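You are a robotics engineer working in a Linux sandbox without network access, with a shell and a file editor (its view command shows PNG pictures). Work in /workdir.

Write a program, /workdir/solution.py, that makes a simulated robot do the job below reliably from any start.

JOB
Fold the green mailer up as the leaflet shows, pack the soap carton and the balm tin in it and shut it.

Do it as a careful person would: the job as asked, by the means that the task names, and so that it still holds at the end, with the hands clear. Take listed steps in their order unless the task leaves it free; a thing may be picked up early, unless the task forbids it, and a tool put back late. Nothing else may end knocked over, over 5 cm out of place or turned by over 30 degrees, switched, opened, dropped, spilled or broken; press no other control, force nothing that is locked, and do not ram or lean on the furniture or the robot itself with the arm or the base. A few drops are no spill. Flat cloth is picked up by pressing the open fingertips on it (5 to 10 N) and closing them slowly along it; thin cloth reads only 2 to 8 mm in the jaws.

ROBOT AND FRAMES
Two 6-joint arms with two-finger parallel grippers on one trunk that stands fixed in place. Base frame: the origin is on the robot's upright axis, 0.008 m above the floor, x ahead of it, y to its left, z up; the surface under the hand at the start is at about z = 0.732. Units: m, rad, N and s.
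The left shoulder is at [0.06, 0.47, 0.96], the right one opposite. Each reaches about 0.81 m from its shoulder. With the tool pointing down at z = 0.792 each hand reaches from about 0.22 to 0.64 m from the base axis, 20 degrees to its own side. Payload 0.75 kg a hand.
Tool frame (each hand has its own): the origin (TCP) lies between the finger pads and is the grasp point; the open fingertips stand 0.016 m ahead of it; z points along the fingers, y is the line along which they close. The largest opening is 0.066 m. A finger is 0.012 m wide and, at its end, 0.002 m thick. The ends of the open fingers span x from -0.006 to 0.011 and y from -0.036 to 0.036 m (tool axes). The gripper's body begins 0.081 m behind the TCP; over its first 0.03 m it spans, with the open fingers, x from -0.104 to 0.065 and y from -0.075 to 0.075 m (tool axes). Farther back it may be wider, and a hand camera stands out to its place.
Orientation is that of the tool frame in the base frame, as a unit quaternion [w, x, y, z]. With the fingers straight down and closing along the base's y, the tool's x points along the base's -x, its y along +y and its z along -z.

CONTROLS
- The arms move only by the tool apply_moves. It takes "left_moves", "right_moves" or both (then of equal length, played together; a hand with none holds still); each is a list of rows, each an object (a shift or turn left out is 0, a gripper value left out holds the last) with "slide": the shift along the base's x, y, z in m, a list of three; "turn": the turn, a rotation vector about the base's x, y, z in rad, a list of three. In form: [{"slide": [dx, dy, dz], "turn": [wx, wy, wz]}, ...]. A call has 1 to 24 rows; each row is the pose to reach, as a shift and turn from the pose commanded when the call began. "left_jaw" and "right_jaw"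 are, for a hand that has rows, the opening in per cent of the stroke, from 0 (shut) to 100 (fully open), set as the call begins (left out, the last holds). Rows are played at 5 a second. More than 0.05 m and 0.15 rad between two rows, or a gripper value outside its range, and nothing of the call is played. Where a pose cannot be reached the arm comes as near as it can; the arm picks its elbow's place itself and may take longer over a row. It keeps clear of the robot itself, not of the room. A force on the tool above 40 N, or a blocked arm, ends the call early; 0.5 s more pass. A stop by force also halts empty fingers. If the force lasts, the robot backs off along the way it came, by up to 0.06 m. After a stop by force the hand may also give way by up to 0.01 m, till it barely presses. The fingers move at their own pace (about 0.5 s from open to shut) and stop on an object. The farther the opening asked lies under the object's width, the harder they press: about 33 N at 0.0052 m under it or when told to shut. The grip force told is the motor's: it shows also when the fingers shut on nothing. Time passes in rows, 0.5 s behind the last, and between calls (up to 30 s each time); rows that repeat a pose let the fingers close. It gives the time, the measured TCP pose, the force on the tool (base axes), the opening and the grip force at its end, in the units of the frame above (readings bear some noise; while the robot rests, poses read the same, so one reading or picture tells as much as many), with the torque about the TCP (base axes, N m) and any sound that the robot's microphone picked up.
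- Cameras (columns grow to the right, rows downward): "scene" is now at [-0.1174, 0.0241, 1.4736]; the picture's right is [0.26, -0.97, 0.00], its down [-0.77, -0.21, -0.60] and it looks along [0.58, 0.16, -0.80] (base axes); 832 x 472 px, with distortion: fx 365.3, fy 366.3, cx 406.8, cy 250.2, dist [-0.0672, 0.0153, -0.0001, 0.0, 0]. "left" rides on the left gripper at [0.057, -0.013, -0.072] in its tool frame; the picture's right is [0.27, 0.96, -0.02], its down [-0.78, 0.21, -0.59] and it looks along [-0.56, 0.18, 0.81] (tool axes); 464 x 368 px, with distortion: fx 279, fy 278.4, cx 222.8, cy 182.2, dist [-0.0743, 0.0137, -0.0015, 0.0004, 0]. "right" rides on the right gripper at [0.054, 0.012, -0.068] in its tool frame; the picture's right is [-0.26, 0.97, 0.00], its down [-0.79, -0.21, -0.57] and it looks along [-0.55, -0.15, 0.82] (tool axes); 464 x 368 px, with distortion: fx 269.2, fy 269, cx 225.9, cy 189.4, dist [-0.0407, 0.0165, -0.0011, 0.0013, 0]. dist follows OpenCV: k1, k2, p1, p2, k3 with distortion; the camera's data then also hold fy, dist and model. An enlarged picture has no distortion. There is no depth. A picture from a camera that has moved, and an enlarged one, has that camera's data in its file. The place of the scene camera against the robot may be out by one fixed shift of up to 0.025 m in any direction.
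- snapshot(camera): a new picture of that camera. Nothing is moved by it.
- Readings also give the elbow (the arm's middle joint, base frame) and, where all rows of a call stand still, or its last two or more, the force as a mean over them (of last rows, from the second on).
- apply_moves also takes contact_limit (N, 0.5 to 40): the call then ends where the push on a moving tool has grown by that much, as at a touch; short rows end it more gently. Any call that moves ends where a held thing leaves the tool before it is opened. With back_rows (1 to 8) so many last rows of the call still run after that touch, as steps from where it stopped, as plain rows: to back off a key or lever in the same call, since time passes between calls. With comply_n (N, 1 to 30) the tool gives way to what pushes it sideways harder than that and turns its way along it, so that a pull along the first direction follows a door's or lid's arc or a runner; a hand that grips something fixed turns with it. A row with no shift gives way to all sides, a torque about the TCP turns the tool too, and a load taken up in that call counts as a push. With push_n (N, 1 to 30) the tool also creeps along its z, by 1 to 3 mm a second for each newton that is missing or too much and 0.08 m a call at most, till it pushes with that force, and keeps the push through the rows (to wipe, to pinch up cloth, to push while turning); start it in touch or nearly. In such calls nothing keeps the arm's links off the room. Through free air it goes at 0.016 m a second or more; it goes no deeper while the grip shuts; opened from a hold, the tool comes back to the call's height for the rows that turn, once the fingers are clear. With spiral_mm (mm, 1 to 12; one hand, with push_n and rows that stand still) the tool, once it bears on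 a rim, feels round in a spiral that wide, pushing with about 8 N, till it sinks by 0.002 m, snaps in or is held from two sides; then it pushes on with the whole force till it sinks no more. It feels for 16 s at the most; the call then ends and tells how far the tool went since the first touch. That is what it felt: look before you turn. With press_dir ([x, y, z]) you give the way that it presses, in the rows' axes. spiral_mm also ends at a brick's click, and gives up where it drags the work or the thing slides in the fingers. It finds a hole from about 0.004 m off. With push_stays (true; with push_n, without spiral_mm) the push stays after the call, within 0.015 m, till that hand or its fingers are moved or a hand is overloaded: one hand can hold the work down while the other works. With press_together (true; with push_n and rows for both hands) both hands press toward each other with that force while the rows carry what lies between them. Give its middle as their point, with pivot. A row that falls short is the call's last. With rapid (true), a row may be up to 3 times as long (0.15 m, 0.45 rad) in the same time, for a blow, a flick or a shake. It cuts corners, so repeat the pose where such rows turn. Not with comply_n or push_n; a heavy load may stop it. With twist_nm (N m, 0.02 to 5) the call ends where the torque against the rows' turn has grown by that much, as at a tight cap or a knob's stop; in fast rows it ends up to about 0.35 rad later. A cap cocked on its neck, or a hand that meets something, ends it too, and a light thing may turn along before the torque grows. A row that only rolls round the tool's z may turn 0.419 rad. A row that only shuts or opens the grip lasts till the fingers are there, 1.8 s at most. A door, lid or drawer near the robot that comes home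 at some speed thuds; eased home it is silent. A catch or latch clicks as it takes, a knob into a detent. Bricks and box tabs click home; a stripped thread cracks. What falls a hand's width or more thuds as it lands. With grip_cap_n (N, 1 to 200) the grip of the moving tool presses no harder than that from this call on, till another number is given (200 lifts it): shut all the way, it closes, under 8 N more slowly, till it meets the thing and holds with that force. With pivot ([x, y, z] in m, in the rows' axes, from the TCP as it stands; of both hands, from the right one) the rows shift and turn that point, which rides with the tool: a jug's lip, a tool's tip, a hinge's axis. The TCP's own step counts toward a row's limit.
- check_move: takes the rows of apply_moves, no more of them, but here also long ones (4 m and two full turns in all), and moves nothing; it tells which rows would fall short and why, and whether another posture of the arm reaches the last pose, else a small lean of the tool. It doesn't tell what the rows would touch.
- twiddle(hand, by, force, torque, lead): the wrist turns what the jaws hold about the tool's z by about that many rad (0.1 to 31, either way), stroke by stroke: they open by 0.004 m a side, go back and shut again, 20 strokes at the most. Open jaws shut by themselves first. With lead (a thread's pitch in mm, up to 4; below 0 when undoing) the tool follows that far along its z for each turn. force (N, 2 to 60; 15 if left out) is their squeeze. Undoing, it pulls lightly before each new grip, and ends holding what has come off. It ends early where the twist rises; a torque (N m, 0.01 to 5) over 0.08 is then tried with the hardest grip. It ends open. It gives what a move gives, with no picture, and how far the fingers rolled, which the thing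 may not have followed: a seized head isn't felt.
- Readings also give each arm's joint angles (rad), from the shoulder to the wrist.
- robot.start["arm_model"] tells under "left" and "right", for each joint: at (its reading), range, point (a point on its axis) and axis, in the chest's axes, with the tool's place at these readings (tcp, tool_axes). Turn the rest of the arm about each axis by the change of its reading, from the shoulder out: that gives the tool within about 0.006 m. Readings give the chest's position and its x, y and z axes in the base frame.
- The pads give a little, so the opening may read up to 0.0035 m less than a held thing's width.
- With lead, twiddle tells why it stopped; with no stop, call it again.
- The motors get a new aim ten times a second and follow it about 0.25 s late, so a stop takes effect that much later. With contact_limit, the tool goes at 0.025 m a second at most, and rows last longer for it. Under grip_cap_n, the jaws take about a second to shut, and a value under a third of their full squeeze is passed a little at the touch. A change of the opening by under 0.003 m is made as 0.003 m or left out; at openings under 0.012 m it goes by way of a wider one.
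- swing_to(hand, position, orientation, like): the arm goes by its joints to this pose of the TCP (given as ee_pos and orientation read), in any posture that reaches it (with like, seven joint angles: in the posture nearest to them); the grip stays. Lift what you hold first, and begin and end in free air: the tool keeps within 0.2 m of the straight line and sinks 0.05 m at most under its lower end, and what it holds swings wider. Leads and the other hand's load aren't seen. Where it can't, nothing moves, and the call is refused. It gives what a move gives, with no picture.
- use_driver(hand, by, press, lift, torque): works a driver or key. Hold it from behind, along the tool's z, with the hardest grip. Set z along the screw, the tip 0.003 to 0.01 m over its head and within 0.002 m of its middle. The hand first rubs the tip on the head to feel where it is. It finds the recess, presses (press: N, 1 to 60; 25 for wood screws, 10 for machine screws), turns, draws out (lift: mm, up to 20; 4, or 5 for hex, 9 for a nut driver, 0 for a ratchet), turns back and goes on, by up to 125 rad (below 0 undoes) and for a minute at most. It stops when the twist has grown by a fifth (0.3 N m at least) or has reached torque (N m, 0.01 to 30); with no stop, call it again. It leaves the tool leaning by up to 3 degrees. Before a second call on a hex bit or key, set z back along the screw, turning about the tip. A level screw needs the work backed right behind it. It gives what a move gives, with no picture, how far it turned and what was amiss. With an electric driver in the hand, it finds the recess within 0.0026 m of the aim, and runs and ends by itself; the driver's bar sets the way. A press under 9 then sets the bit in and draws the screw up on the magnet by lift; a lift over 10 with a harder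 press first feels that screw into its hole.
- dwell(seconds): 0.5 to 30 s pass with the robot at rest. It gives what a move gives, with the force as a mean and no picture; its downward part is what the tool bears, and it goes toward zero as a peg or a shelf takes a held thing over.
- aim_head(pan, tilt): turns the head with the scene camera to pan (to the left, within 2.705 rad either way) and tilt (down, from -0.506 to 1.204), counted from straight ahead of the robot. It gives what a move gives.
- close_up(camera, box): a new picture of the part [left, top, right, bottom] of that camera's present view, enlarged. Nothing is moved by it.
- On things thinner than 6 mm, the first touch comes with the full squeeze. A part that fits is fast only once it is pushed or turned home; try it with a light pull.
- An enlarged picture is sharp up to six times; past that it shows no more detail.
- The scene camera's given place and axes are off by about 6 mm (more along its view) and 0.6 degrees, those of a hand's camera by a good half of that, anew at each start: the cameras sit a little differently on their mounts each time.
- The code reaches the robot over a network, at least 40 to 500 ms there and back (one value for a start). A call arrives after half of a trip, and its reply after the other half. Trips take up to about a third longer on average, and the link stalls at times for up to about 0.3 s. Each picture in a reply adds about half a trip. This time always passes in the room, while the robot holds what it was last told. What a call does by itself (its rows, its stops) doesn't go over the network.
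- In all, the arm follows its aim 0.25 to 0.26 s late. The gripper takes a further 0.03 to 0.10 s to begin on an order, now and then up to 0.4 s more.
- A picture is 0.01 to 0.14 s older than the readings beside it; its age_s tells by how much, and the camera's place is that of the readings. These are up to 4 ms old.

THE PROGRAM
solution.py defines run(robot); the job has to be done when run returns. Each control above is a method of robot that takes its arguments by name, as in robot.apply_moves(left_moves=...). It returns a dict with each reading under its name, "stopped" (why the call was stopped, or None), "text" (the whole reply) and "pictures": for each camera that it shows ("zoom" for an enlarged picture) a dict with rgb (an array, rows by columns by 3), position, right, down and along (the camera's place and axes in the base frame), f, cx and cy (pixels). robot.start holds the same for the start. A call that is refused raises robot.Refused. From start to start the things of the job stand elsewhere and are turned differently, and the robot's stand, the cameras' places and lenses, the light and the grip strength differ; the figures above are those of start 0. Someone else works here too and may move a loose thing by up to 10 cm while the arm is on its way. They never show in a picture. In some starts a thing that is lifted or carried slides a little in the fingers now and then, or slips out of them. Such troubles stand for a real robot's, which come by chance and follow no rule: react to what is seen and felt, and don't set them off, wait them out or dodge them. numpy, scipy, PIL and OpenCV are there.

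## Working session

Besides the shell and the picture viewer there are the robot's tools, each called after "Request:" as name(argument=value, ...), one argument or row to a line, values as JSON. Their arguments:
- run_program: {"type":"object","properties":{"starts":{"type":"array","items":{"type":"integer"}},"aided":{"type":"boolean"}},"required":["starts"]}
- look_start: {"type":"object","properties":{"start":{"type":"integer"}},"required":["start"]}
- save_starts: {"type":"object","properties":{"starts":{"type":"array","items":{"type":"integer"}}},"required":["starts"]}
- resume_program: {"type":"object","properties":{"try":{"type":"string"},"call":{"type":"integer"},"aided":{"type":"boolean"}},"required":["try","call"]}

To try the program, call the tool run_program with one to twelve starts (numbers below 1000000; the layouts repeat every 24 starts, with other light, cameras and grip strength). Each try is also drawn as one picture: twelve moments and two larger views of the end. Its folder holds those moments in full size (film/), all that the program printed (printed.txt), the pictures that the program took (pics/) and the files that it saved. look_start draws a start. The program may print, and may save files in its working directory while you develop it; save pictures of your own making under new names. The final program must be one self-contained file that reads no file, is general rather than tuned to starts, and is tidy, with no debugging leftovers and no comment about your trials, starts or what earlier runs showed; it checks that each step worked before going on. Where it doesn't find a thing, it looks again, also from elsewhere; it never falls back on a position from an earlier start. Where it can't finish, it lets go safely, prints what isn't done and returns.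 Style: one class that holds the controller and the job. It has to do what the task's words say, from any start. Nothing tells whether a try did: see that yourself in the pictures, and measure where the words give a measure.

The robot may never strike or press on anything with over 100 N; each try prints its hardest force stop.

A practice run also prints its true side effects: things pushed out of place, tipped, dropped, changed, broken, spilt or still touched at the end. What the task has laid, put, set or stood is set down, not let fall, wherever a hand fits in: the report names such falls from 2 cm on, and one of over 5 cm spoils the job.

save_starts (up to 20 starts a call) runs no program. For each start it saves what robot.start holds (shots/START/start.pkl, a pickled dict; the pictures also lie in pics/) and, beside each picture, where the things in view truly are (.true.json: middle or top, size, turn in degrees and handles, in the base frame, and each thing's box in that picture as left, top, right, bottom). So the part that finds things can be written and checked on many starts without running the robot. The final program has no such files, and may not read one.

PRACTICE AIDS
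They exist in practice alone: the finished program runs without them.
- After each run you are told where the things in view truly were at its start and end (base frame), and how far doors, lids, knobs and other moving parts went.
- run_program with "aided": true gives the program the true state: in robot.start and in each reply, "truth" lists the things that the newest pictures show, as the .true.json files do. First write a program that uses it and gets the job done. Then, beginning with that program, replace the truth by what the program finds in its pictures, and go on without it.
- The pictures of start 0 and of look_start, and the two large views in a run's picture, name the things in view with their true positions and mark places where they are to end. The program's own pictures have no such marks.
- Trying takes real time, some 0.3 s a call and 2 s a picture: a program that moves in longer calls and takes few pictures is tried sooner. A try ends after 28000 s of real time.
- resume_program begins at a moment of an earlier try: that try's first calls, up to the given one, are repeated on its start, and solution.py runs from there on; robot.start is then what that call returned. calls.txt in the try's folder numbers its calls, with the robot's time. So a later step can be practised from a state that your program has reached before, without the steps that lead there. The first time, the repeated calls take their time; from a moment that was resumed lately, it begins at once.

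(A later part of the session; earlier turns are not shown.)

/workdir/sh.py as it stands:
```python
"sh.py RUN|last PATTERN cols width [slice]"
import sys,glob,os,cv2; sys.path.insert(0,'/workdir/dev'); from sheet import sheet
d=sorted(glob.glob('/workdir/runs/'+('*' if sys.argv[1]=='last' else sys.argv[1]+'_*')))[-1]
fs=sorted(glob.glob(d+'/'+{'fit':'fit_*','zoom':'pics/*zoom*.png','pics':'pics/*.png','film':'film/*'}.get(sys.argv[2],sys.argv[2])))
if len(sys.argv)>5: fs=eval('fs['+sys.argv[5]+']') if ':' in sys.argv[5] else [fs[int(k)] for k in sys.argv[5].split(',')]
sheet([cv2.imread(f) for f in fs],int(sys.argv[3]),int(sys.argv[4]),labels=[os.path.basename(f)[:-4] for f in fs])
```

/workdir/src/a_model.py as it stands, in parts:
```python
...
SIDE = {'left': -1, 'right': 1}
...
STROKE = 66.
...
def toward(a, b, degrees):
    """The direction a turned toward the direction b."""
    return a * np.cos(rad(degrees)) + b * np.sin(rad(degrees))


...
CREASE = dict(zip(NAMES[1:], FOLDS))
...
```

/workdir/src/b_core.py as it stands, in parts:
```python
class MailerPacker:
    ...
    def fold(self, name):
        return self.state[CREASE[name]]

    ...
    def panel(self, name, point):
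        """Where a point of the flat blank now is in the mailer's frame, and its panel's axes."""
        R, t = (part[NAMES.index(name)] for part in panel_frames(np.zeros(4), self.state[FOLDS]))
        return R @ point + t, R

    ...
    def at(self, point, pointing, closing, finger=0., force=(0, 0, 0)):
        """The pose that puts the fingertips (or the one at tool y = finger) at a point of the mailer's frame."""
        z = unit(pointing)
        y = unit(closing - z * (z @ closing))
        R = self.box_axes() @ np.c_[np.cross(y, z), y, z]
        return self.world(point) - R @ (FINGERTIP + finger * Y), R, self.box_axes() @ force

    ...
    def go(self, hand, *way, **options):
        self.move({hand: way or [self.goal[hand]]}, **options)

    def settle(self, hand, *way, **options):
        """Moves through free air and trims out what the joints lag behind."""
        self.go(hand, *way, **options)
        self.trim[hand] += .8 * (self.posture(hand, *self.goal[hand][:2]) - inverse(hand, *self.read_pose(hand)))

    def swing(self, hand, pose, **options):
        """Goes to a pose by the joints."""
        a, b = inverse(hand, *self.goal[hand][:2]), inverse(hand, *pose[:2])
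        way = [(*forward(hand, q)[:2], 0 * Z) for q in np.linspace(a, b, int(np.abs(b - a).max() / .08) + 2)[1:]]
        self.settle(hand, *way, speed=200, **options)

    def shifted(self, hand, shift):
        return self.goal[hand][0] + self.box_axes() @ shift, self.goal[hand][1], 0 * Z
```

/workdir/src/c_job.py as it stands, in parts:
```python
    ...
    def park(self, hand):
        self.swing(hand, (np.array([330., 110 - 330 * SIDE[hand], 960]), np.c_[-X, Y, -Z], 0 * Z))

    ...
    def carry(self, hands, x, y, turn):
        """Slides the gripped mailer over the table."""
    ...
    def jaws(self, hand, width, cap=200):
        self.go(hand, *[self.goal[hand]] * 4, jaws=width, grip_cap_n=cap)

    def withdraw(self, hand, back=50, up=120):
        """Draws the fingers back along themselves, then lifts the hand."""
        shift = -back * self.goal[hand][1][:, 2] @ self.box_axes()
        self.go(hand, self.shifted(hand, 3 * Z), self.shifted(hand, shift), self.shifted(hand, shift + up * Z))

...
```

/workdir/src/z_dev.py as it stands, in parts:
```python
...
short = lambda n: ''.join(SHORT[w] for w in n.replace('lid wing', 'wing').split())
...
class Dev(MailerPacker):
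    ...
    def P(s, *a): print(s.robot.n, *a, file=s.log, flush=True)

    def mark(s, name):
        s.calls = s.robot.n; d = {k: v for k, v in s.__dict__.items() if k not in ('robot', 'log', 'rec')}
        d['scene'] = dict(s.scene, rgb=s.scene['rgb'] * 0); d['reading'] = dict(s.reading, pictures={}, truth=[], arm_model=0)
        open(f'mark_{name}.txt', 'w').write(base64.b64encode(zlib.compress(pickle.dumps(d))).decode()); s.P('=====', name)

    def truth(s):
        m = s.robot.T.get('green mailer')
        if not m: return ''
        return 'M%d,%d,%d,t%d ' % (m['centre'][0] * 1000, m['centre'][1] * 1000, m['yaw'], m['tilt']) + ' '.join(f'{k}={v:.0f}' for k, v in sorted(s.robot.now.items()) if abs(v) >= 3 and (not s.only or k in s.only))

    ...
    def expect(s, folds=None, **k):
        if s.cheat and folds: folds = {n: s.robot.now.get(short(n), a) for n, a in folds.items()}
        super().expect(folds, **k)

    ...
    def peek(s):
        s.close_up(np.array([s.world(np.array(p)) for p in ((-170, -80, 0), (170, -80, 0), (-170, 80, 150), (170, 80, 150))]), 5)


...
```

```bash
cd /workdir && python3 sh.py 055 zoom 3 520 && cat runs/055_start10/printed.txt | head -30; python3 - <<'E'
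import json
t=json.load(open('/workdir/shots/10/pics/000_scene.true.json'))
for x in t['things']: print(json.dumps(x)[:420])
E
```

```text
{"name": "green mailer", "centre": [0.331, 0.165, 0.737], "size": [0.186, 0.113, 0.003], "yaw": -88.0, "tilt": 0, "foot_top_z": [0.735, 0.738], "box": [204, 270, 291, 339]}
{"name": "soap carton", "centre": [0.331, -0.12, 0.755], "size": [0.075, 0.048, 0.021], "yaw": 168.0, "tilt": 0, "foot_top_z": [0.744, 0.765], "box": [352, 248, 375, 281]}
{"name": "green mailer inside", "top": [0.335, 0.165, 0.738], "size": [0.142, 0.086], "yaw": -88.0}
{"name": "balm tin", "centre": [0.357, -0.193, 0.754], "size": [0.047, 0.047, 0.019], "yaw": -92.0, "tilt": 0, "foot_top_z": [0.744, 0.763], "box": [379, 239, 398, 257]}
{"name": "order board", "centre": [0.344, -0.174, 0.74], "size": [0.113, 0.187, 0.009], "yaw": -168.0, "tilt": 0, "foot_top_z": [0.735, 0.744], "box": [340, 227, 426, 292]}
{"name": "green mailer right inner wall", "centre": [0.337, -0.029, 0.737], "handles": [[0.337, -0.052, 0.737]], "moves": "turns", "axis": [-1.0, -0.03, 0.0], "pivot": [0.336, 0.002, 0.737], "now": 0.0, "shut_open": [90.0, 0.0], "box": [310, 256, 345, 299]}
{"name": "green mailer right wall top", "centre": [0.336, 0.005, 0.737], "moves": "turns", "axis": [-1.0, -0.03, 0.0], "pivot": [0.335, 0.009, 0.737], "now": 0.0, "shut_open": [90.0, 0.0], "box": [307, 263, 320, 300]}
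{"name": "green mailer left outer wall", "centre": [0.327, 0.29, 0.737], "moves": "turns", "axis": [1.0, 0.03, 0.0], "pivot": [0.328, 0.258, 0.737], "now": -0.0, "shut_open": [90.0, 0.0], "box": [175, 294, 206, 349]}
{"name": "green mailer left back ear", "centre": [0.414, 0.283, 0.737], "handles": [[0.41, 0.302, 0.737]], "moves": "turns", "axis": [1.0, 0.03, 0.0], "pivot": [0.417, 0.258, 0.737], "now": 0.0, "shut_open": [90.0, 0.0], "box": [183, 273, 206, 299]}
{"name": "green mailer back wall", "centre": [0.419, 0.168, 0.737], "moves": "turns", "axis": [0.03, -1.0, 0.0], "pivot": [0.387, 0.167, 0.737], "now": -0.0, "shut_open": [90.0, 0.0], "box": [204, 251, 281, 294]}
{"name": "green mailer right outer wall", "centre": [0.335, 0.04, 0.737], "moves": "turns", "axis": [-1.0, -0.03, 0.0], "pivot": [0.334, 0.072, 0.737], "now": -0.0, "shut_open": [90.0, 0.0], "box": [282, 262, 319, 310]}
{"name": "green mailer left wall top", "centre": [0.326, 0.325, 0.737], "moves": "turns", "axis": [1.0, 0.03, 0.0], "pivot": [0.326, 0.321, 0.737], "now": 0.0, "shut_open": [90.0, 0.0], "box": [172, 304, 177, 348]}
{"name": "green mailer left front ear", "centre": [0.241, 0.277, 0.737], "handles": [[0.244, 0.297, 0.737]], "moves": "turns", "axis": [1.0, 0.03, 0.0], "pivot": [0.24, 0.252, 0.737], "now": -0.0, "shut_open": [90.0, 0.0], "box": [183, 338, 209, 366]}
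{"name": "green mailer front wall", "centre": [0.243, 0.163, 0.737], "moves": "turns", "axis": [-0.03, 1.0, 0.0], "pivot": [0.274, 0.163, 0.737], "now": 0.0, "shut_open": [90.0, 0.0], "box": [208, 309, 294, 359]}
{"name": "green mailer left inner wall", "centre": [0.325, 0.359, 0.737], "handles": [[0.324, 0.382, 0.737]], "moves": "turns", "axis": [1.0, 0.03, 0.0], "pivot": [0.326, 0.328, 0.737], "now": 0.0, "shut_open": [90.0, 0.0], "box": [141, 304, 175, 356]}
{"name": "green mailer right front ear", "centre": [0.248, 0.048, 0.737], "handles": [[0.252, 0.028, 0.737]], "moves": "turns", "axis": [-1.0, -0.03, 0.0], "pivot": [0.245, 0.073, 0.737], "now": -0.0, "shut_open": [90.0, 0.0], "box": [290, 305, 316, 332]}
```

View /workdir/tmp/m.png

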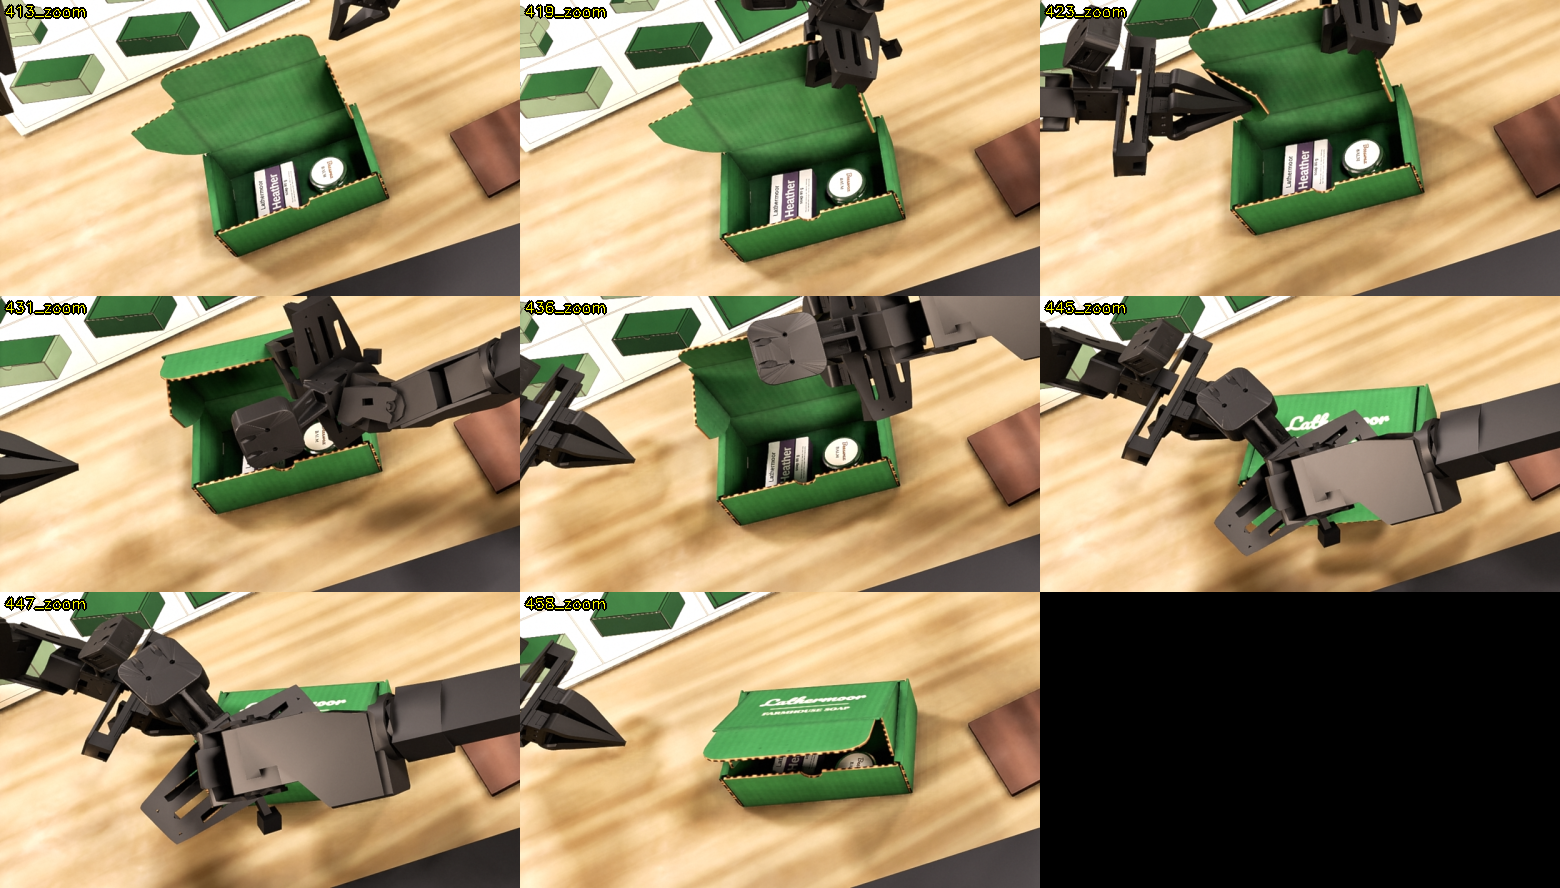

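View /workdir/start0/pics/000_scene.png

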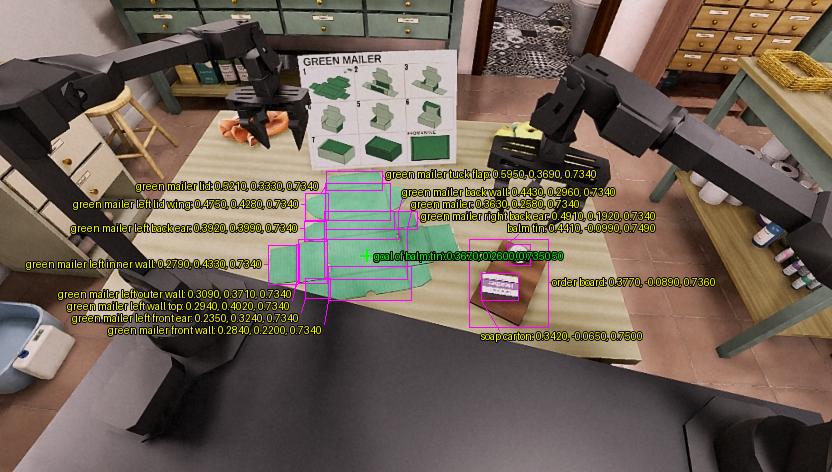

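```bash
cd /workdir && cat > jobs/j20.py <<'E'
def sync(d):
    if hasattr(d, 'dry'): return
    m = d.robot.T['green mailer']; d.state[[0, 1, 3]] = m['centre'][0] * 1000 - 9, m['centre'][1] * 1000 - 2, m['yaw']
    for n, i in CREASE.items(): d.state[i] = d.robot.now.get(short(n), d.state[i])


def fold_wing(d, hand, most):
    side = SIDE[hand] * X
    hinge, axes = d.panel('lid', 81.8 * side + 178 * Y); inward = axes[:, 2]
    pose = lambda angle, radius=40: d.at(hinge + radius * toward(side, inward, angle) + 4 * toward(side, inward, angle - 90), toward(-side, -Z, 22), np.cross(side, Z))
    p, R, force = pose(-35, 45)
    d.swing(hand, (p - 70 * R[:, 2], R, force), jaws=0)
    d.settle(hand, (p - 35 * R[:, 2], R, force))
    d.go(hand, pose(-35, 45), *map(pose, np.linspace(0, most, 11)), speed=70); d.peek()
    d.robot.dwell(seconds=8)
    d.go(hand, *map(pose, np.linspace(most, 60, 6)), pose(35, 110), speed=70)
    d.expect({hand + ' wing': .6 * most})


def lid_point(lid, tuck, r, x=0, off=0):
    return x * X + 56.5 * Y + 64.6 * Z + 109.9 * toward(Z, -Y, lid) + r * toward(Z, -Y, lid + tuck) + off * toward(Y, Z, lid + tuck)


def lid_grip(d, hand, lid, tuck, r, x):
    s = SIDE[hand]
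    return d.at(lid_point(lid, tuck, r, x * s), -s * X, s * np.cross(X, toward(Z, -Y, lid + tuck)))


def take(d, hand, lid, tuck, r, x):
    d.swing(hand, lid_grip(d, hand, lid, tuck, r, 170), jaws=30)
    d.settle(hand, lid_grip(d, hand, lid, tuck, r, 150)); d.go(hand, lid_grip(d, hand, lid, tuck, r, x), speed=60); d.jaws(hand, 0)


def job(d):
    d.only = 'LW RW lid tuck'.split(); d.verbose = False
    d.go('right', d.shifted('right', 150 * X + 30 * Z)); sync(d)
    L = lambda: d.fold('lid') + d.fold('back') - 90
    take(d, 'left', L(), 0, -45, 68); d.verbose = True
    d.carry('left', 360, 110, -88); sync(d); d.mark('lhold')
    l, t = L(), d.fold('tuck')
    take(d, 'right', l, t, 36, 55)
    d.go('right', *[lid_grip(d, 'right', l, a, 36, 55) for a in np.linspace(t, 145, 14)]); d.peek(); d.robot.dwell(seconds=10)
    d.go('right', *[lid_grip(d, 'right', l, a, 36, 55) for a in np.linspace(145, 85, 6)]); d.mark('tuck')
    d.jaws('left', 30); d.withdraw('left', 100, 0); sync(d)
    fold_wing(d, 'left', 155); sync(d); d.mark('lwing')
    take(d, 'left', L(), d.fold('tuck'), 40, 57)
    d.jaws('right', 20); d.withdraw('right', 100, 0); sync(d)
    fold_wing(d, 'right', 155)
    d.jaws('left', 20); d.withdraw('left', 60, 40); sync(d); d.peek(); d.mark('wings')
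E
./mk j20 053 packed && python3 dry.py 10
```

```text
053_start10 call 322
325 left {'deck': 1.0} [  -7.   34.  155.  -90.   97. -115.]
326 left {'deck': 1.0} [  -7.   50.  165. -121.  108. -151.]
327 left {'deck': 1.0} [ -15.   46.  162. -130.  108. -158.]
328 left {'deck': 1.0, 'q5': -3.04} [ -33.   38.  150. -151.   97. -174.]
329 left {'q5': -3.04, 'deck': 1.0} [ -33.   38.  150. -151.   97. -174.]
330 left {'q5': 3.05, 'deck': 1.0, 'jump': 1.0} [ -13.   42.  117. -101.   82.  162.]
330 == lhold
336 right {'q5': 3.01, 'jump': 1.0} [ 43.  50.  89. 124.  66.  75.]
340 == tuck
348 == lwing
365 == wings
calls 365
```

```bash
cd /workdir && python3 - <<'E'
s=open('jobs/j20.py').read()
s=s.replace("-s * X, s * np.cross(X,","-s * X, -s * np.cross(X,")
s=s.replace("""    L = lambda""","""    p, R = d.panel('lid', np.array([-35, 210, 0])); G = lambda b: d.at(p + b * Z, -Z, Y)
    d.swing('left', G(100), jaws=STROKE); d.settle('left', G(85)); d.go('left', G(0), speed=60); d.jaws('left', 0); d.carry('left', 350, 110, -88)
    d.jaws('left', 50); d.withdraw('left', 90, 5); d.go('left', d.shifted('left', -170 * X)); sync(d); d.mark('placed')
    L = lambda""")
open('jobs/j20.py','w').write(s)
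E
./mk j20 053 packed && python3 dry.py 10
```

```text
053_start10 call 322
331 == placed
333 left {'table': 6.0} [  4.  42. 122. -85.  88. -15.]
334 left {'table': 5.0} [  0.  42. 122. -88.  87. -14.]
335 left {'table': 6.0} [ -14.   43.  119. -101.   83.  -16.]
336 left {'table': 6.0} [ -14.   43.  119. -101.   83.  -16.]
337 left {'table': 6.0} [ -13.   44.  116. -101.   82.  -17.]
337 == lhold
349 == tuck
350 left {'table': 6.0} [ -13.   44.  116. -101.   82.  -17.]
358 == lwing
374 == wings
calls 374
```

Request:
resume_program(
  try="053_start10",
  call=322,
  aided=true,
)

```text
start 10: the program ran to its end; ended at 834 s after 51 calls; force stops 0; side effects: none; picture: runs/056_start10/film.png
truly, at the start (base frame, m): green mailer middle [0.331, 0.165, 0.737], turned -88.0 degrees; soap carton middle [0.331, -0.12, 0.755], turned 168.0 degrees; green mailer inside top [0.335, 0.165, 0.738], turned -88.0 degrees; balm tin middle [0.357, -0.193, 0.754], turned -92.0 degrees; order board middle [0.344, -0.174, 0.74], turned -168.0 degrees; green mailer right inner wall middle [0.337, -0.029, 0.737], turned to 0.0 degrees (shut 90.0, open 0.0); green mailer right wall top middle [0.336, 0.005, 0.737], turned to 0.0 degrees (shut 90.0, open 0.0); green mailer left outer wall middle [0.327, 0.29, 0.737], turned to -0.0 degrees (shut 90.0, open 0.0); green mailer left back ear middle [0.414, 0.283, 0.737], turned to 0.0 degrees (shut 90.0, open 0.0); green mailer back wall middle [0.419, 0.168, 0.737], turned to -0.0 degrees (shut 90.0, open 0.0); green mailer right outer wall middle [0.335, 0.04, 0.737], turned to -0.0 degrees (shut 90.0, open 0.0); green mailer left wall top middle [0.326, 0.325, 0.737], turned to 0.0 degrees (shut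 90.0, open 0.0); green mailer left front ear middle [0.241, 0.277, 0.737], turned to -0.0 degrees (shut 90.0, open 0.0); green mailer front wall middle [0.243, 0.163, 0.737], turned to 0.0 degrees (shut 90.0, open 0.0); green mailer left inner wall middle [0.325, 0.359, 0.737], turned to 0.0 degrees (shut 90.0, open 0.0); green mailer right front ear middle [0.248, 0.048, 0.737], turned to -0.0 degrees (shut 90.0, open 0.0)
truly, at the end (base frame, m): green mailer middle [0.357, 0.109, 0.737], turned -98.0 degrees; soap carton middle [0.362, 0.142, 0.749], turned -12.0 degrees; green mailer inside top [0.361, 0.108, 0.738], turned -98.0 degrees; balm tin middle [0.356, 0.074, 0.748], turned 169.0 degrees; green mailer right lid wing middle [0.382, 0.003, 0.854], turned to 31.6 degrees (shut 90.0, open 0.0); green mailer left lid wing middle [0.396, 0.188, 0.853], turned to 84.8 degrees (shut 90.0, open 0.0); green mailer right wall top middle [0.345, 0.019, 0.801], turned to 79.8 degrees (shut 90.0, open 0.0); green mailer right outer wall middle [0.345, 0.016, 0.769], turned to 89.6 degrees (shut 90.0, open 0.0); green mailer right inner wall middle [0.346, 0.023, 0.77], turned to 99.5 degrees (shut 90.0, open 0.0); green mailer tuck flap middle [0.375, 0.106, 0.909], turned to 84.3 degrees (shut 90.0, open 0.0); green mailer right front ear middle [0.314, 0.024, 0.767], turned to 89.5 degrees (shut 90.0, open 0.0); order board middle [0.344, -0.174, 0.74], turned -168.0 degrees; green mailer left wall top middle [0.369, 0.198, 0.801], turned to 80.9 degrees (shut 90.0, open 0.0); green mailer lid middle [0.408, 0.102, 0.855], turned to 5.6 degrees (shut 90.0, open 0.0); green mailer left outer wall middle [0.369, 0.201, 0.769], turned to 89.6 degrees (shut 90.0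, open 0.0); green mailer left inner wall middle [0.368, 0.194, 0.77], turned to 98.4 degrees (shut 90.0, open 0.0)
truly, parts that move: green mailer right inner wall turns from 90 (shut) to 0 (open) degrees: 0 at the start, 0 to 99.5 on the way, 99.5 at the end; green mailer right wall top turns from 90 (shut) to 0 (open) degrees: 0 at the start, 0 to 79.8 on the way, 79.8 at the end; green mailer left outer wall turns from 90 (shut) to 0 (open) degrees: -0 at the start, -0 to 89.6 on the way, 89.6 at the end; green mailer left back ear turns from 90 (shut) to 0 (open) degrees: 0 at the start, 0 to 0 on the way, 0 at the end; green mailer back wall turns from 90 (shut) to 0 (open) degrees: -0 at the start, -0 to 90.2 on the way, 89.9 at the end; green mailer right outer wall turns from 90 (shut) to 0 (open) degrees: -0 at the start, -0 to 89.6 on the way, 89.6 at the end; green mailer left wall top turns from 90 (shut) to 0 (open) degrees: 0 at the start, 0 to 80.9 on the way, 80.9 at the end; green mailer left front ear turns from 90 (shut) to 0 (open) degrees: -0 at the start, -0 to 89.5 on the way, 89.5 at the end
```

```bash
cd /workdir && ./lg 130; python3 sh.py last zoom 4 400
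```

```text
331 ===== placed
337 l -68,51,131 e0,0,1 F-2,-9,6 w2 g30 M367,112,-89,t0 lid=6 tuck=4
337 ===== lhold
341 r 168,41,210 e-2,0,1 F-1,2,3 w30 g0 M368,112,-89,t0 lid=6 tuck=4
342 r 150,40,213 e0,-1,3 F5,-7,4 w30 g0 M368,112,-89,t0 lid=6 tuck=4
343 r 55,43,211 e0,2,1 F8,-9,5 w30 g0 M368,112,-89,t0 lid=6 tuck=4
344 r 55,43,211 e0,2,2 F8,-9,4 w2 g30 M368,112,-89,t0 lid=6 tuck=5
346 r 54,31,145 e-1,2,2 F6,-7,6 w2 g30 M373,112,-88,t0 RW=-25 lid=8 tuck=140
349 r 54,13,175 e-1,2,1 F-7,9,-2 w2 g31 M372,113,-89,t0 RW=-13 lid=7 tuck=84
349 ===== tuck
350 l -69,54,130 e0,2,1 F-1,-2,4 w30 g0 M372,113,-89,t0 RW=-13 lid=7 tuck=84
351 l -169,49,129 e-1,-1,-1 F1,8,-10 w30 g0 M372,113,-89,t0 RW=-12 lid=7 tuck=84
353 l -182,80,153 e-1,1,1 F-1,1,-7 w0 g23 M372,113,-89,t0 RW=-12 lid=7 tuck=84
354 l -148,80,140 e0,1,1 F-2,-7,4 w0 g24 M372,113,-89,t0 RW=-12 lid=7 tuck=84
355 l -49,30,120 e-2,0,0 F-6,-11,4 w0 g23 M376,110,-89,t0 LW=148 RW=-12 lid=7 tuck=84
358 l -175,-11,116 e0,-2,0 F1,7,-10 w0 g24 M376,110,-89,t0 LW=88 RW=-12 lid=7 tuck=84
358 ===== lwing
359 l -171,3,173 e-1,-1,-1 F1,-6,5 w30 g0 M376,110,-89,t0 LW=88 RW=-12 lid=7 tuck=84
360 l -150,4,173 e0,0,0 F-2,-6,5 w30 g0 M376,110,-89,t0 LW=88 RW=-12 lid=7 tuck=84
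361 l -58,6,176 e-1,2,2 F-4,-7,6 w30 g0 M376,110,-89,t0 LW=111 RW=-12 lid=7 tuck=84
362 l -57,6,174 e0,2,0 F-4,-8,4 w2 g30 M376,111,-89,t0 LW=88 RW=-12 lid=7 tuck=84
363 r 53,5,175 e0,3,1 F-6,7,-6 w20 g0 M376,110,-89,t0 LW=88 RW=-12 lid=7 tuck=83
364 r 153,4,171 e0,2,-3 F-7,9,-10 w20 g0 M376,110,-89,t0 LW=88 RW=-12 lid=7 tuck=83
365 r 181,81,149 e0,2,-3 F0,2,-7 w0 g24 M376,110,-89,t0 LW=88 RW=-12 lid=7 tuck=83
366 r 149,79,143 e0,-1,4 F6,-10,3 w0 g24 M376,110,-89,t0 LW=88 RW=-12 lid=7 tuck=83
367 r 69,60,118 e22,29,-2 F16,-6,6 w0 g24 M374,119,-88,t0 LW=88 RW=33 tuck=89
370 r 175,-8,114 e1,1,-2 F-7,8,-9 w0 g24 M357,109,-98,t0 LW=88 RW=32 lid=3 tuck=87
371 l -54,3,176 e3,-1,2 F-1,-4,5 w19 g0 M357,109,-98,t6 LW=89 RW=32 lid=15 tuck=84
372 l -117,4,214 e0,0,1 F1,9,-9 w20 g0 M357,109,-98,t0 LW=85 RW=32 lid=6 tuck=84
373 ===== wings
```

View /workdir/tmp/m.png

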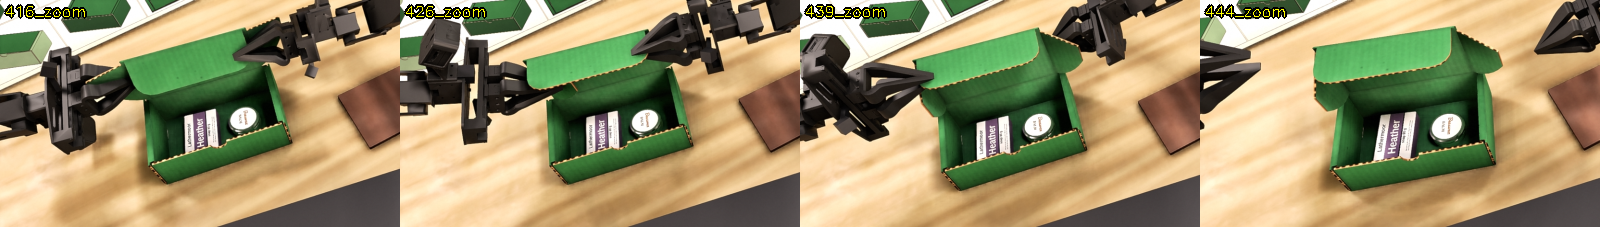

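```bash
cd /workdir && sed -n '365,368p' runs/056_start10/calls.txt | cut -c1-600; python3 sh.py last zoom 1 900 2:3
```

```text
365 813.2 s apply_moves
366 814.3 s apply_moves
367 818.1 s apply_moves
368 818.2 s close_up
```

View /workdir/tmp/m.png

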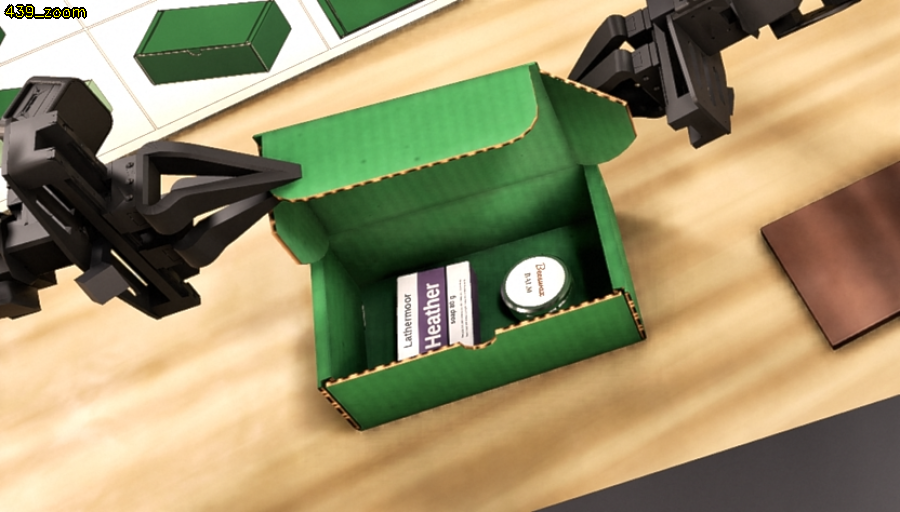

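```bash
cd /workdir && python3 - <<'E'
s=open('jobs/j20.py').read()
s=s[:s.index('def job')]
s=s.replace("d.go(hand, pose(-35, 45), *map(pose, np.linspace(0, most, 11)), speed=70); d.peek()","""d.go(hand, pose(-35, 45), speed=70); d.verbose = True
    for a in np.linspace(0, most, 11): d.go(hand, pose(a), speed=70)
    d.verbose = False""")
s+='''def job(d):
    d.only = 'LW RW lid tuck'.split(); d.verbose = False
    L = lambda: d.fold('lid') + d.fold('back') - 90
    take(d, 'left', L(), d.fold('tuck'), 42, 62)
    d.jaws('right', 20); d.withdraw('right', 100, 0); sync(d); d.mark('lhold')
    fold_wing(d, 'right', 155)
    d.jaws('left', 12); d.withdraw('left', 60, 40); sync(d); d.peek(); d.mark('wings'); d.P(d.truth())
'''
open('jobs/j21.py','w').write(s)
E
./mk j21 056 lwing
```

```text
056_start10 call 358
```

Request:
resume_program(
  try="056_start10",
  call=358,
  aided=true,
)

```text
start 10: the program ran to its end; ended at 842 s after 25 calls; force stops 0; side effects: none; picture: runs/057_start10/film.png
truly, at the start (base frame, m): green mailer middle [0.331, 0.165, 0.737], turned -88.0 degrees; soap carton middle [0.331, -0.12, 0.755], turned 168.0 degrees; green mailer inside top [0.335, 0.165, 0.738], turned -88.0 degrees; balm tin middle [0.357, -0.193, 0.754], turned -92.0 degrees; order board middle [0.344, -0.174, 0.74], turned -168.0 degrees; green mailer right inner wall middle [0.337, -0.029, 0.737], turned to 0.0 degrees (shut 90.0, open 0.0); green mailer right wall top middle [0.336, 0.005, 0.737], turned to 0.0 degrees (shut 90.0, open 0.0); green mailer left outer wall middle [0.327, 0.29, 0.737], turned to -0.0 degrees (shut 90.0, open 0.0); green mailer left back ear middle [0.414, 0.283, 0.737], turned to 0.0 degrees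 (shut 90.0, open 0.0); green mailer back wall middle [0.419, 0.168, 0.737], turned to -0.0 degrees (shut 90.0, open 0.0); green mailer right outer wall middle [0.335, 0.04, 0.737], turned to -0.0 degrees (shut 90.0, open 0.0); green mailer left wall top middle [0.326, 0.325, 0.737], turned to 0.0 degrees (shut 90.0, open 0.0); green mailer left front ear middle [0.241, 0.277, 0.737], turned to -0.0 degrees (shut 90.0, open 0.0); green mailer front wall middle [0.243, 0.163, 0.737], turned to 0.0 degrees (shut 90.0, open 0.0); green mailer left inner wall middle [0.325, 0.359, 0.737], turned to 0.0 degrees (shut 90.0, open 0.0); green mailer right front ear middle [0.248, 0.048, 0.737], turned to -0.0 degrees (shut 90.0, open 0.0)
truly, at the end (base frame, m): green mailer middle [0.378, 0.111, 0.737], turned -89.0 degrees; soap carton middle [0.376, 0.144, 0.749], turned -4.0 degrees; green mailer inside top [0.382, 0.112, 0.738], turned -89.0 degrees; balm tin middle [0.379, 0.078, 0.748], turned 178.0 degrees; green mailer left lid wing middle [0.404, 0.195, 0.852], turned to 88.1 degrees (shut 90.0, open 0.0); green mailer right lid wing middle [0.407, 0.029, 0.852], turned to 88.2 degrees (shut 90.0, open 0.0); green mailer right wall top middle [0.38, 0.021, 0.801], turned to 79.8 degrees (shut 90.0, open 0.0); green mailer right outer wall middle [0.38, 0.018, 0.769], turned to 89.6 degrees (shut 90.0, open 0.0); green mailer right front ear middle [0.348, 0.021, 0.767], turned to 89.5 degrees (shut 90.0, open 0.0); green mailer right inner wall middle [0.38, 0.025, 0.77], turned to 99.4 degrees (shut 90.0, open 0.0); green mailer tuck flap middle [0.394, 0.112, 0.909], turned to 83.0 degrees (shut 90.0, open 0.0); order board middle [0.344, -0.174, 0.74], turned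 -168.0 degrees; green mailer left wall top middle [0.377, 0.202, 0.801], turned to 80.8 degrees (shut 90.0, open 0.0); green mailer lid middle [0.429, 0.112, 0.855], turned to 6.3 degrees (shut 90.0, open 0.0); green mailer left outer wall middle [0.377, 0.205, 0.769], turned to 89.6 degrees (shut 90.0, open 0.0); green mailer left inner wall middle [0.377, 0.198, 0.77], turned to 98.5 degrees (shut 90.0, open 0.0)
truly, parts that move: green mailer right inner wall turns from 90 (shut) to 0 (open) degrees: 0 at the start, 0 to 99.4 on the way, 99.4 at the end; green mailer right wall top turns from 90 (shut) to 0 (open) degrees: 0 at the start, 0 to 79.8 on the way, 79.8 at the end; green mailer left outer wall turns from 90 (shut) to 0 (open) degrees: -0 at the start, -0 to 89.6 on the way, 89.6 at the end; green mailer left back ear turns from 90 (shut) to 0 (open) degrees: 0 at the start, 0 to 0 on the way, 0 at the end; green mailer back wall turns from 90 (shut) to 0 (open) degrees: -0 at the start, -0 to 90.2 on the way, 90.1 at the end; green mailer right outer wall turns from 90 (shut) to 0 (open) degrees: -0 at the start, -0 to 89.6 on the way, 89.6 at the end; green mailer left wall top turns from 90 (shut) to 0 (open) degrees: 0 at the start, 0 to 80.8 on the way, 80.8 at the end; green mailer left front ear turns from 90 (shut) to 0 (open) degrees: -0 at the start, -0 to 89.5 on the way, 89.5 at the end
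```

```bash
cd /workdir && ./lg 130
```

```text
364 ===== lhold
368 r 125,57,118 e3,4,-5 F-7,13,-9 w0 g23 M375,110,-90,t0 LW=88 lid=6 tuck=83
369 r 125,46,117 e4,3,-5 F-7,12,-10 w0 g23 M375,109,-90,t0 LW=88 RW=10 lid=6 tuck=83
370 r 124,40,116 e6,8,-4 F-5,12,-9 w0 g23 M374,109,-90,t0 LW=88 RW=16 lid=6 tuck=83
371 r 121,34,115 e9,11,-4 F-4,12,-8 w0 g23 M373,110,-90,t0 LW=88 RW=23 lid=6 tuck=84
372 r 114,29,115 e10,13,-3 F-3,10,-6 w0 g24 M373,110,-90,t0 LW=88 RW=34 lid=6 tuck=84
373 r 104,26,118 e10,14,0 F10,-5,4 w0 g23 M372,110,-90,t0 LW=88 RW=52 lid=6 tuck=84
374 r 94,24,117 e11,15,0 F10,-6,5 w0 g23 M372,110,-90,t0 LW=88 RW=71 lid=6 tuck=84
375 r 77,15,117 e4,5,-1 F10,-8,3 w0 g24 M374,112,-89,t0 LW=88 RW=103 lid=5 tuck=84
376 r 64,14,118 e1,0,-1 F9,-9,5 w0 g24 M375,113,-89,t0 LW=88 RW=121 lid=5 tuck=84
377 r 56,21,119 e2,1,0 F10,-9,3 w0 g24 M376,113,-89,t0 LW=88 RW=136 lid=6 tuck=84
378 r 48,29,120 e1,0,-1 F10,-10,3 w0 g23 M378,113,-89,t0 LW=88 RW=149 lid=6 tuck=84
383 ===== wings
383 M378,111,-89,t0 LW=88 RW=88 lid=6 tuck=83
```

```bash
cd /workdir && python3 - <<'E'
s=open('jobs/j20.py').read()
s=s[:s.index('def job')]
s+='''def job(d):
    d.only = 'LW RW lid tuck'.split(); h = 'left'; sync(d)
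    def A(lid, r, tilt, gap=STROKE, off=1.5, F=0):
        pointing = toward(-Z, Y, tilt)
        return d.at(lid_point(lid, 0, -r, 0, off), pointing, np.cross(X, pointing), gap / 2, -F * Z)
    l = d.fold('lid')
    d.swing(h, A(l, -40, -25, off=8), jaws=STROKE); d.settle(h, A(l, -10, -25, off=8))
    d.go(h, A(l, 14, -25, off=6), A(18, 22, -22), speed=40)
    d.go(h, A(32, 32, -14), speed=40); d.go(h, A(46, 42, -2), speed=40); d.mark('cup')
    for gap, tilt in ((58, 3), (50, 9), (44, 14)): d.go(h, *[A(46, 42, tilt, gap)] * 2, jaws=gap)
    d.peek()
    d.go(h, A(57, 42, 21, 44), speed=40); d.go(h, A(68, 42, 26, 44), speed=40); d.peek()
    d.go(h, *[A(70, 42, 26)] * 2, jaws=STROKE)
    d.go(h, A(80, 38, 20), speed=40); d.go(h, A(90, 34, 15), speed=40); d.go(h, A(90, 34, 15, F=12), speed=40)
    d.robot.dwell(seconds=10); d.go(h, A(90, 34, 15, off=80)); d.park(h); d.robot.dwell(seconds=30); d.park('right'); d.peek(); d.mark('shut')
'''
open('jobs/j22.py','w').write(s)
E
./mk j22 057 wings; python3 dry.py 10
```

```text
057_start10 call 383
388 == cup
406 == shut
calls 406
```

Request:
resume_program(
  try="057_start10",
  call=383,
  aided=true,
)

```text
start 10: the program ran to its end; ended at 924 s after 23 calls; force stops 0; side effects: none; picture: runs/058_start10/film.png
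truly, at the start (base frame, m): green mailer middle [0.331, 0.165, 0.737], turned -88.0 degrees; soap carton middle [0.331, -0.12, 0.755], turned 168.0 degrees; green mailer inside top [0.335, 0.165, 0.738], turned -88.0 degrees; balm tin middle [0.357, -0.193, 0.754], turned -92.0 degrees; order board middle [0.344, -0.174, 0.74], turned -168.0 degrees; green mailer right inner wall middle [0.337, -0.029, 0.737], turned to 0.0 degrees (shut 90.0, open 0.0); green mailer right wall top middle [0.336, 0.005, 0.737], turned to 0.0 degrees (shut 90.0, open 0.0); green mailer left outer wall middle [0.327, 0.29, 0.737], turned to -0.0 degrees (shut 90.0, open 0.0); green mailer left back ear middle [0.414, 0.283, 0.737], turned to 0.0 degrees (shut 90.0, open 0.0); green mailer back wall middle [0.419, 0.168, 0.737], turned to -0.0 degrees (shut 90.0, open 0.0); green mailer right outer wall middle [0.335, 0.04, 0.737], turned to -0.0 degrees (shut 90.0, open 0.0); green mailer left wall top middle [0.326, 0.325, 0.737], turned to 0.0 degrees (shut 90.0, open 0.0); green mailer left front ear middle [0.241, 0.277, 0.737], turned to -0.0 degrees (shut 90.0, open 0.0); green mailer front wall middle [0.243, 0.163, 0.737], turned to 0.0 degrees (shut 90.0, open 0.0); green mailer left inner wall middle [0.325, 0.359, 0.737], turned to 0.0 degrees (shut 90.0, open 0.0); green mailer right front ear middle [0.248, 0.048, 0.737], turned to -0.0 degrees (shut 90.0, open 0.0)
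truly, at the end (base frame, m): green mailer middle [0.377, 0.169, 0.737], turned -89.0 degrees; soap carton middle [0.378, 0.205, 0.749], turned -3.0 degrees; green mailer inside top [0.381, 0.169, 0.738], turned -89.0 degrees; balm tin middle [0.379, 0.135, 0.748], turned 176.0 degrees; order board middle [0.344, -0.174, 0.74], turned -168.0 degrees; green mailer left lid wing middle [0.397, 0.252, 0.848], turned to 87.8 degrees (shut 90.0, open 0.0); green mailer left wall top middle [0.375, 0.259, 0.801], turned to 80.8 degrees (shut 90.0, open 0.0); green mailer left outer wall middle [0.375, 0.262, 0.769], turned to 89.6 degrees (shut 90.0, open 0.0); green mailer left inner wall middle [0.375, 0.255, 0.77], turned to 98.4 degrees (shut 90.0, open 0.0); green mailer tuck flap middle [0.38, 0.169, 0.907], turned to 74.4 degrees (shut 90.0, open 0.0); green mailer lid middle [0.421, 0.17, 0.853], turned to 14.9 degrees (shut 90.0, open 0.0); green mailer right lid wing middle [0.4, 0.086, 0.848], turned to 87.9 degrees (shut 90.0, open 0.0); green mailer front wall middle [0.32, 0.167, 0.768], turned to 89.5 degrees (shut 90.0, open 0.0); green mailer right wall top middle [0.379, 0.078, 0.801], turned to 79.8 degrees (shut 90.0, open 0.0); green mailer back wall middle [0.434, 0.17, 0.769], turned to 89.2 degrees (shut 90.0, open 0.0); green mailer right outer wall middle [0.379, 0.075, 0.769], turned to 89.6 degrees (shut 90.0, open 0.0)
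truly, parts that move: green mailer right inner wall turns from 90 (shut) to 0 (open) degrees: 0 at the start, 0 to 99.4 on the way, 99.4 at the end; green mailer right wall top turns from 90 (shut) to 0 (open) degrees: 0 at the start, 0 to 79.8 on the way, 79.8 at the end; green mailer left outer wall turns from 90 (shut) to 0 (open) degrees: -0 at the start, -0 to 89.6 on the way, 89.6 at the end; green mailer left back ear turns from 90 (shut) to 0 (open) degrees: 0 at the start, 0 to 89.5 on the way, 89.5 at the end; green mailer back wall turns from 90 (shut) to 0 (open) degrees: -0 at the start, -0 to 91.2 on the way, 89.2 at the end; green mailer right outer wall turns from 90 (shut) to 0 (open) degrees: -0 at the start, -0 to 89.6 on the way, 89.6 at the end; green mailer left wall top turns from 90 (shut) to 0 (open) degrees: 0 at the start, 0 to 80.8 on the way, 80.8 at the end; green mailer left front ear turns from 90 (shut) to 0 (open) degrees: -0 at the start, -0 to 89.5 on the way, 89.5 at the end
```

```bash
cd /workdir && ./lg 170; python3 sh.py last zoom 3 500
```

```text
388 ===== cup
406 ===== shut
```

View /workdir/tmp/m.png

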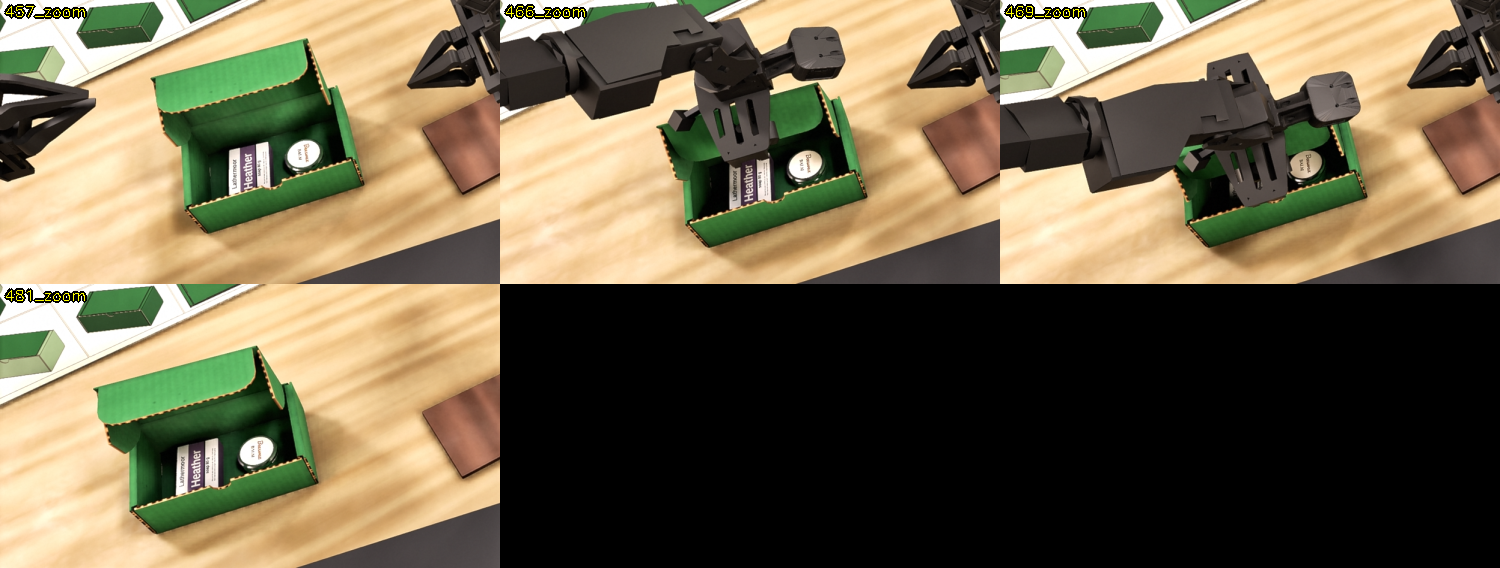

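```bash
cd /workdir && python3 - <<'E'
s=open('jobs/j22.py').read()
s=s.replace("h = 'left'; sync(d)","h = 'left'; d.verbose = True; sync(d)")
s=s[:s.index("    d.go(h, A(l, 14")]+"""    d.peek()
    for p in A(l, 14, -25, off=6), A(12, 18, -23), A(18, 22, -22), A(25, 27, -18), A(32, 32, -14), A(46, 42, -2): d.go(h, p, speed=40); d.peek()
"""
open('jobs/j23.py','w').write(s)
E
./mk j23 057 wings
```

```text
057_start10 call 383
```

Request:
resume_program(
  try="057_start10",
  call=383,
  aided=true,
)

```text
start 10: the program ran to its end; ended at 858 s after 15 calls; force stops 0; side effects: order box lid is still touched; order box flap is still touched; picture: runs/059_start10/film.png
truly, at the start (base frame, m): green mailer middle [0.331, 0.165, 0.737], turned -88.0 degrees; soap carton middle [0.331, -0.12, 0.755], turned 168.0 degrees; green mailer inside top [0.335, 0.165, 0.738], turned -88.0 degrees; balm tin middle [0.357, -0.193, 0.754], turned -92.0 degrees; order board middle [0.344, -0.174, 0.74], turned -168.0 degrees; green mailer right inner wall middle [0.337, -0.029, 0.737], turned to 0.0 degrees (shut 90.0, open 0.0); green mailer right wall top middle [0.336, 0.005, 0.737], turned to 0.0 degrees (shut 90.0, open 0.0); green mailer left outer wall middle [0.327, 0.29, 0.737], turned to -0.0 degrees (shut 90.0, open 0.0); green mailer left back ear middle [0.414, 0.283, 0.737], turned to 0.0 degrees (shut 90.0, open 0.0); green mailer back wall middle [0.419, 0.168, 0.737], turned to -0.0 degrees (shut 90.0, open 0.0); green mailer right outer wall middle [0.335, 0.04, 0.737], turned to -0.0 degrees (shut 90.0, open 0.0); green mailer left wall top middle [0.326, 0.325, 0.737], turned to 0.0 degrees (shut 90.0, open 0.0);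 green mailer left front ear middle [0.241, 0.277, 0.737], turned to -0.0 degrees (shut 90.0, open 0.0); green mailer front wall middle [0.243, 0.163, 0.737], turned to 0.0 degrees (shut 90.0, open 0.0); green mailer left inner wall middle [0.325, 0.359, 0.737], turned to 0.0 degrees (shut 90.0, open 0.0); green mailer right front ear middle [0.248, 0.048, 0.737], turned to -0.0 degrees (shut 90.0, open 0.0)
truly, at the end (base frame, m): green mailer middle [0.375, 0.111, 0.737], turned -89.0 degrees; soap carton middle [0.373, 0.144, 0.749], turned -4.0 degrees; green mailer inside top [0.379, 0.111, 0.738], turned -89.0 degrees; balm tin middle [0.376, 0.078, 0.748], turned 177.0 degrees; green mailer tuck flap middle [0.345, 0.111, 0.869], turned to 99.2 degrees (shut 90.0, open 0.0); green mailer lid middle [0.397, 0.112, 0.844], turned to 34.9 degrees (shut 90.0, open 0.0); green mailer right lid wing middle [0.379, 0.029, 0.831], turned to 88.2 degrees (shut 90.0, open 0.0); green mailer left lid wing middle [0.377, 0.194, 0.831], turned to 88.1 degrees (shut 90.0, open 0.0); green mailer right wall top middle [0.376, 0.021, 0.801], turned to 79.8 degrees (shut 90.0, open 0.0); green mailer front wall middle [0.318, 0.11, 0.768], turned to 89.5 degrees (shut 90.0, open 0.0); green mailer left wall top middle [0.373, 0.201, 0.801], turned to 80.8 degrees (shut 90.0, open 0.0); green mailer back wall middle [0.43, 0.112, 0.769], turned to 91.2 degrees (shut 90.0, open 0.0); green mailer right inner wall middle [0.376, 0.025, 0.77], turned to 99.4 degrees (shut 90.0, open 0.0); green mailer right outer wall middle [0.376, 0.018, 0.769], turned to 89.6 degrees (shut 90.0, open 0.0); green mailer right front ear middle [0.344, 0.021, 0.767], turned to 89.5 degrees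 (shut 90.0, open 0.0); green mailer left inner wall middle [0.373, 0.198, 0.77], turned to 98.5 degrees (shut 90.0, open 0.0)
truly, parts that move: green mailer right inner wall turns from 90 (shut) to 0 (open) degrees: 0 at the start, 0 to 99.4 on the way, 99.4 at the end; green mailer right wall top turns from 90 (shut) to 0 (open) degrees: 0 at the start, 0 to 79.8 on the way, 79.8 at the end; green mailer left outer wall turns from 90 (shut) to 0 (open) degrees: -0 at the start, -0 to 89.6 on the way, 89.6 at the end; green mailer left back ear turns from 90 (shut) to 0 (open) degrees: 0 at the start, 0 to 0 on the way, 0 at the end; green mailer back wall turns from 90 (shut) to 0 (open) degrees: -0 at the start, -0 to 91.2 on the way, 91.2 at the end; green mailer right outer wall turns from 90 (shut) to 0 (open) degrees: -0 at the start, -0 to 89.7 on the way, 89.6 at the end; green mailer left wall top turns from 90 (shut) to 0 (open) degrees: 0 at the start, 0 to 80.8 on the way, 80.8 at the end; green mailer left front ear turns from 90 (shut) to 0 (open) degrees: -0 at the start, -0 to -0 on the way, -0 at the end
```

```bash
cd /workdir && ./lg 170; python3 sh.py last zoom 4 400
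```

```text
384 l 0,16,232 e0,-2,3 F-16,-17,-6 w66 g0 M378,111,-89,t0 LW=88 RW=88 lid=6 tuck=83
385 l 0,22,199 e0,1,0 F1,1,5 w66 g0 M378,111,-89,t0 LW=88 RW=88 lid=6 tuck=83
387 l 0,23,174 e0,1,0 F2,2,5 w66 g0 M378,111,-89,t0 LW=88 RW=88 lid=6 tuck=83
389 l -2,12,164 e-2,4,-4 F17,18,1 w66 g0 M377,111,-89,t0 LW=88 RW=88 lid=10 tuck=83
391 l -1,5,158 e-1,5,-3 F16,17,0 w66 g0 M376,111,-89,t0 LW=88 RW=88 lid=13 tuck=83
393 l -2,-3,150 e-2,6,0 F14,15,1 w66 g0 M375,111,-89,t0 LW=88 RW=88 lid=17 tuck=84
395 l -1,-8,141 e-1,8,2 F13,13,2 w66 g1 M375,111,-89,t0 LW=88 RW=88 lid=22 tuck=88
397 l 1,-17,118 e1,7,4 F11,9,2 w66 g1 M375,111,-89,t0 LW=88 RW=88 lid=35 tuck=99
```

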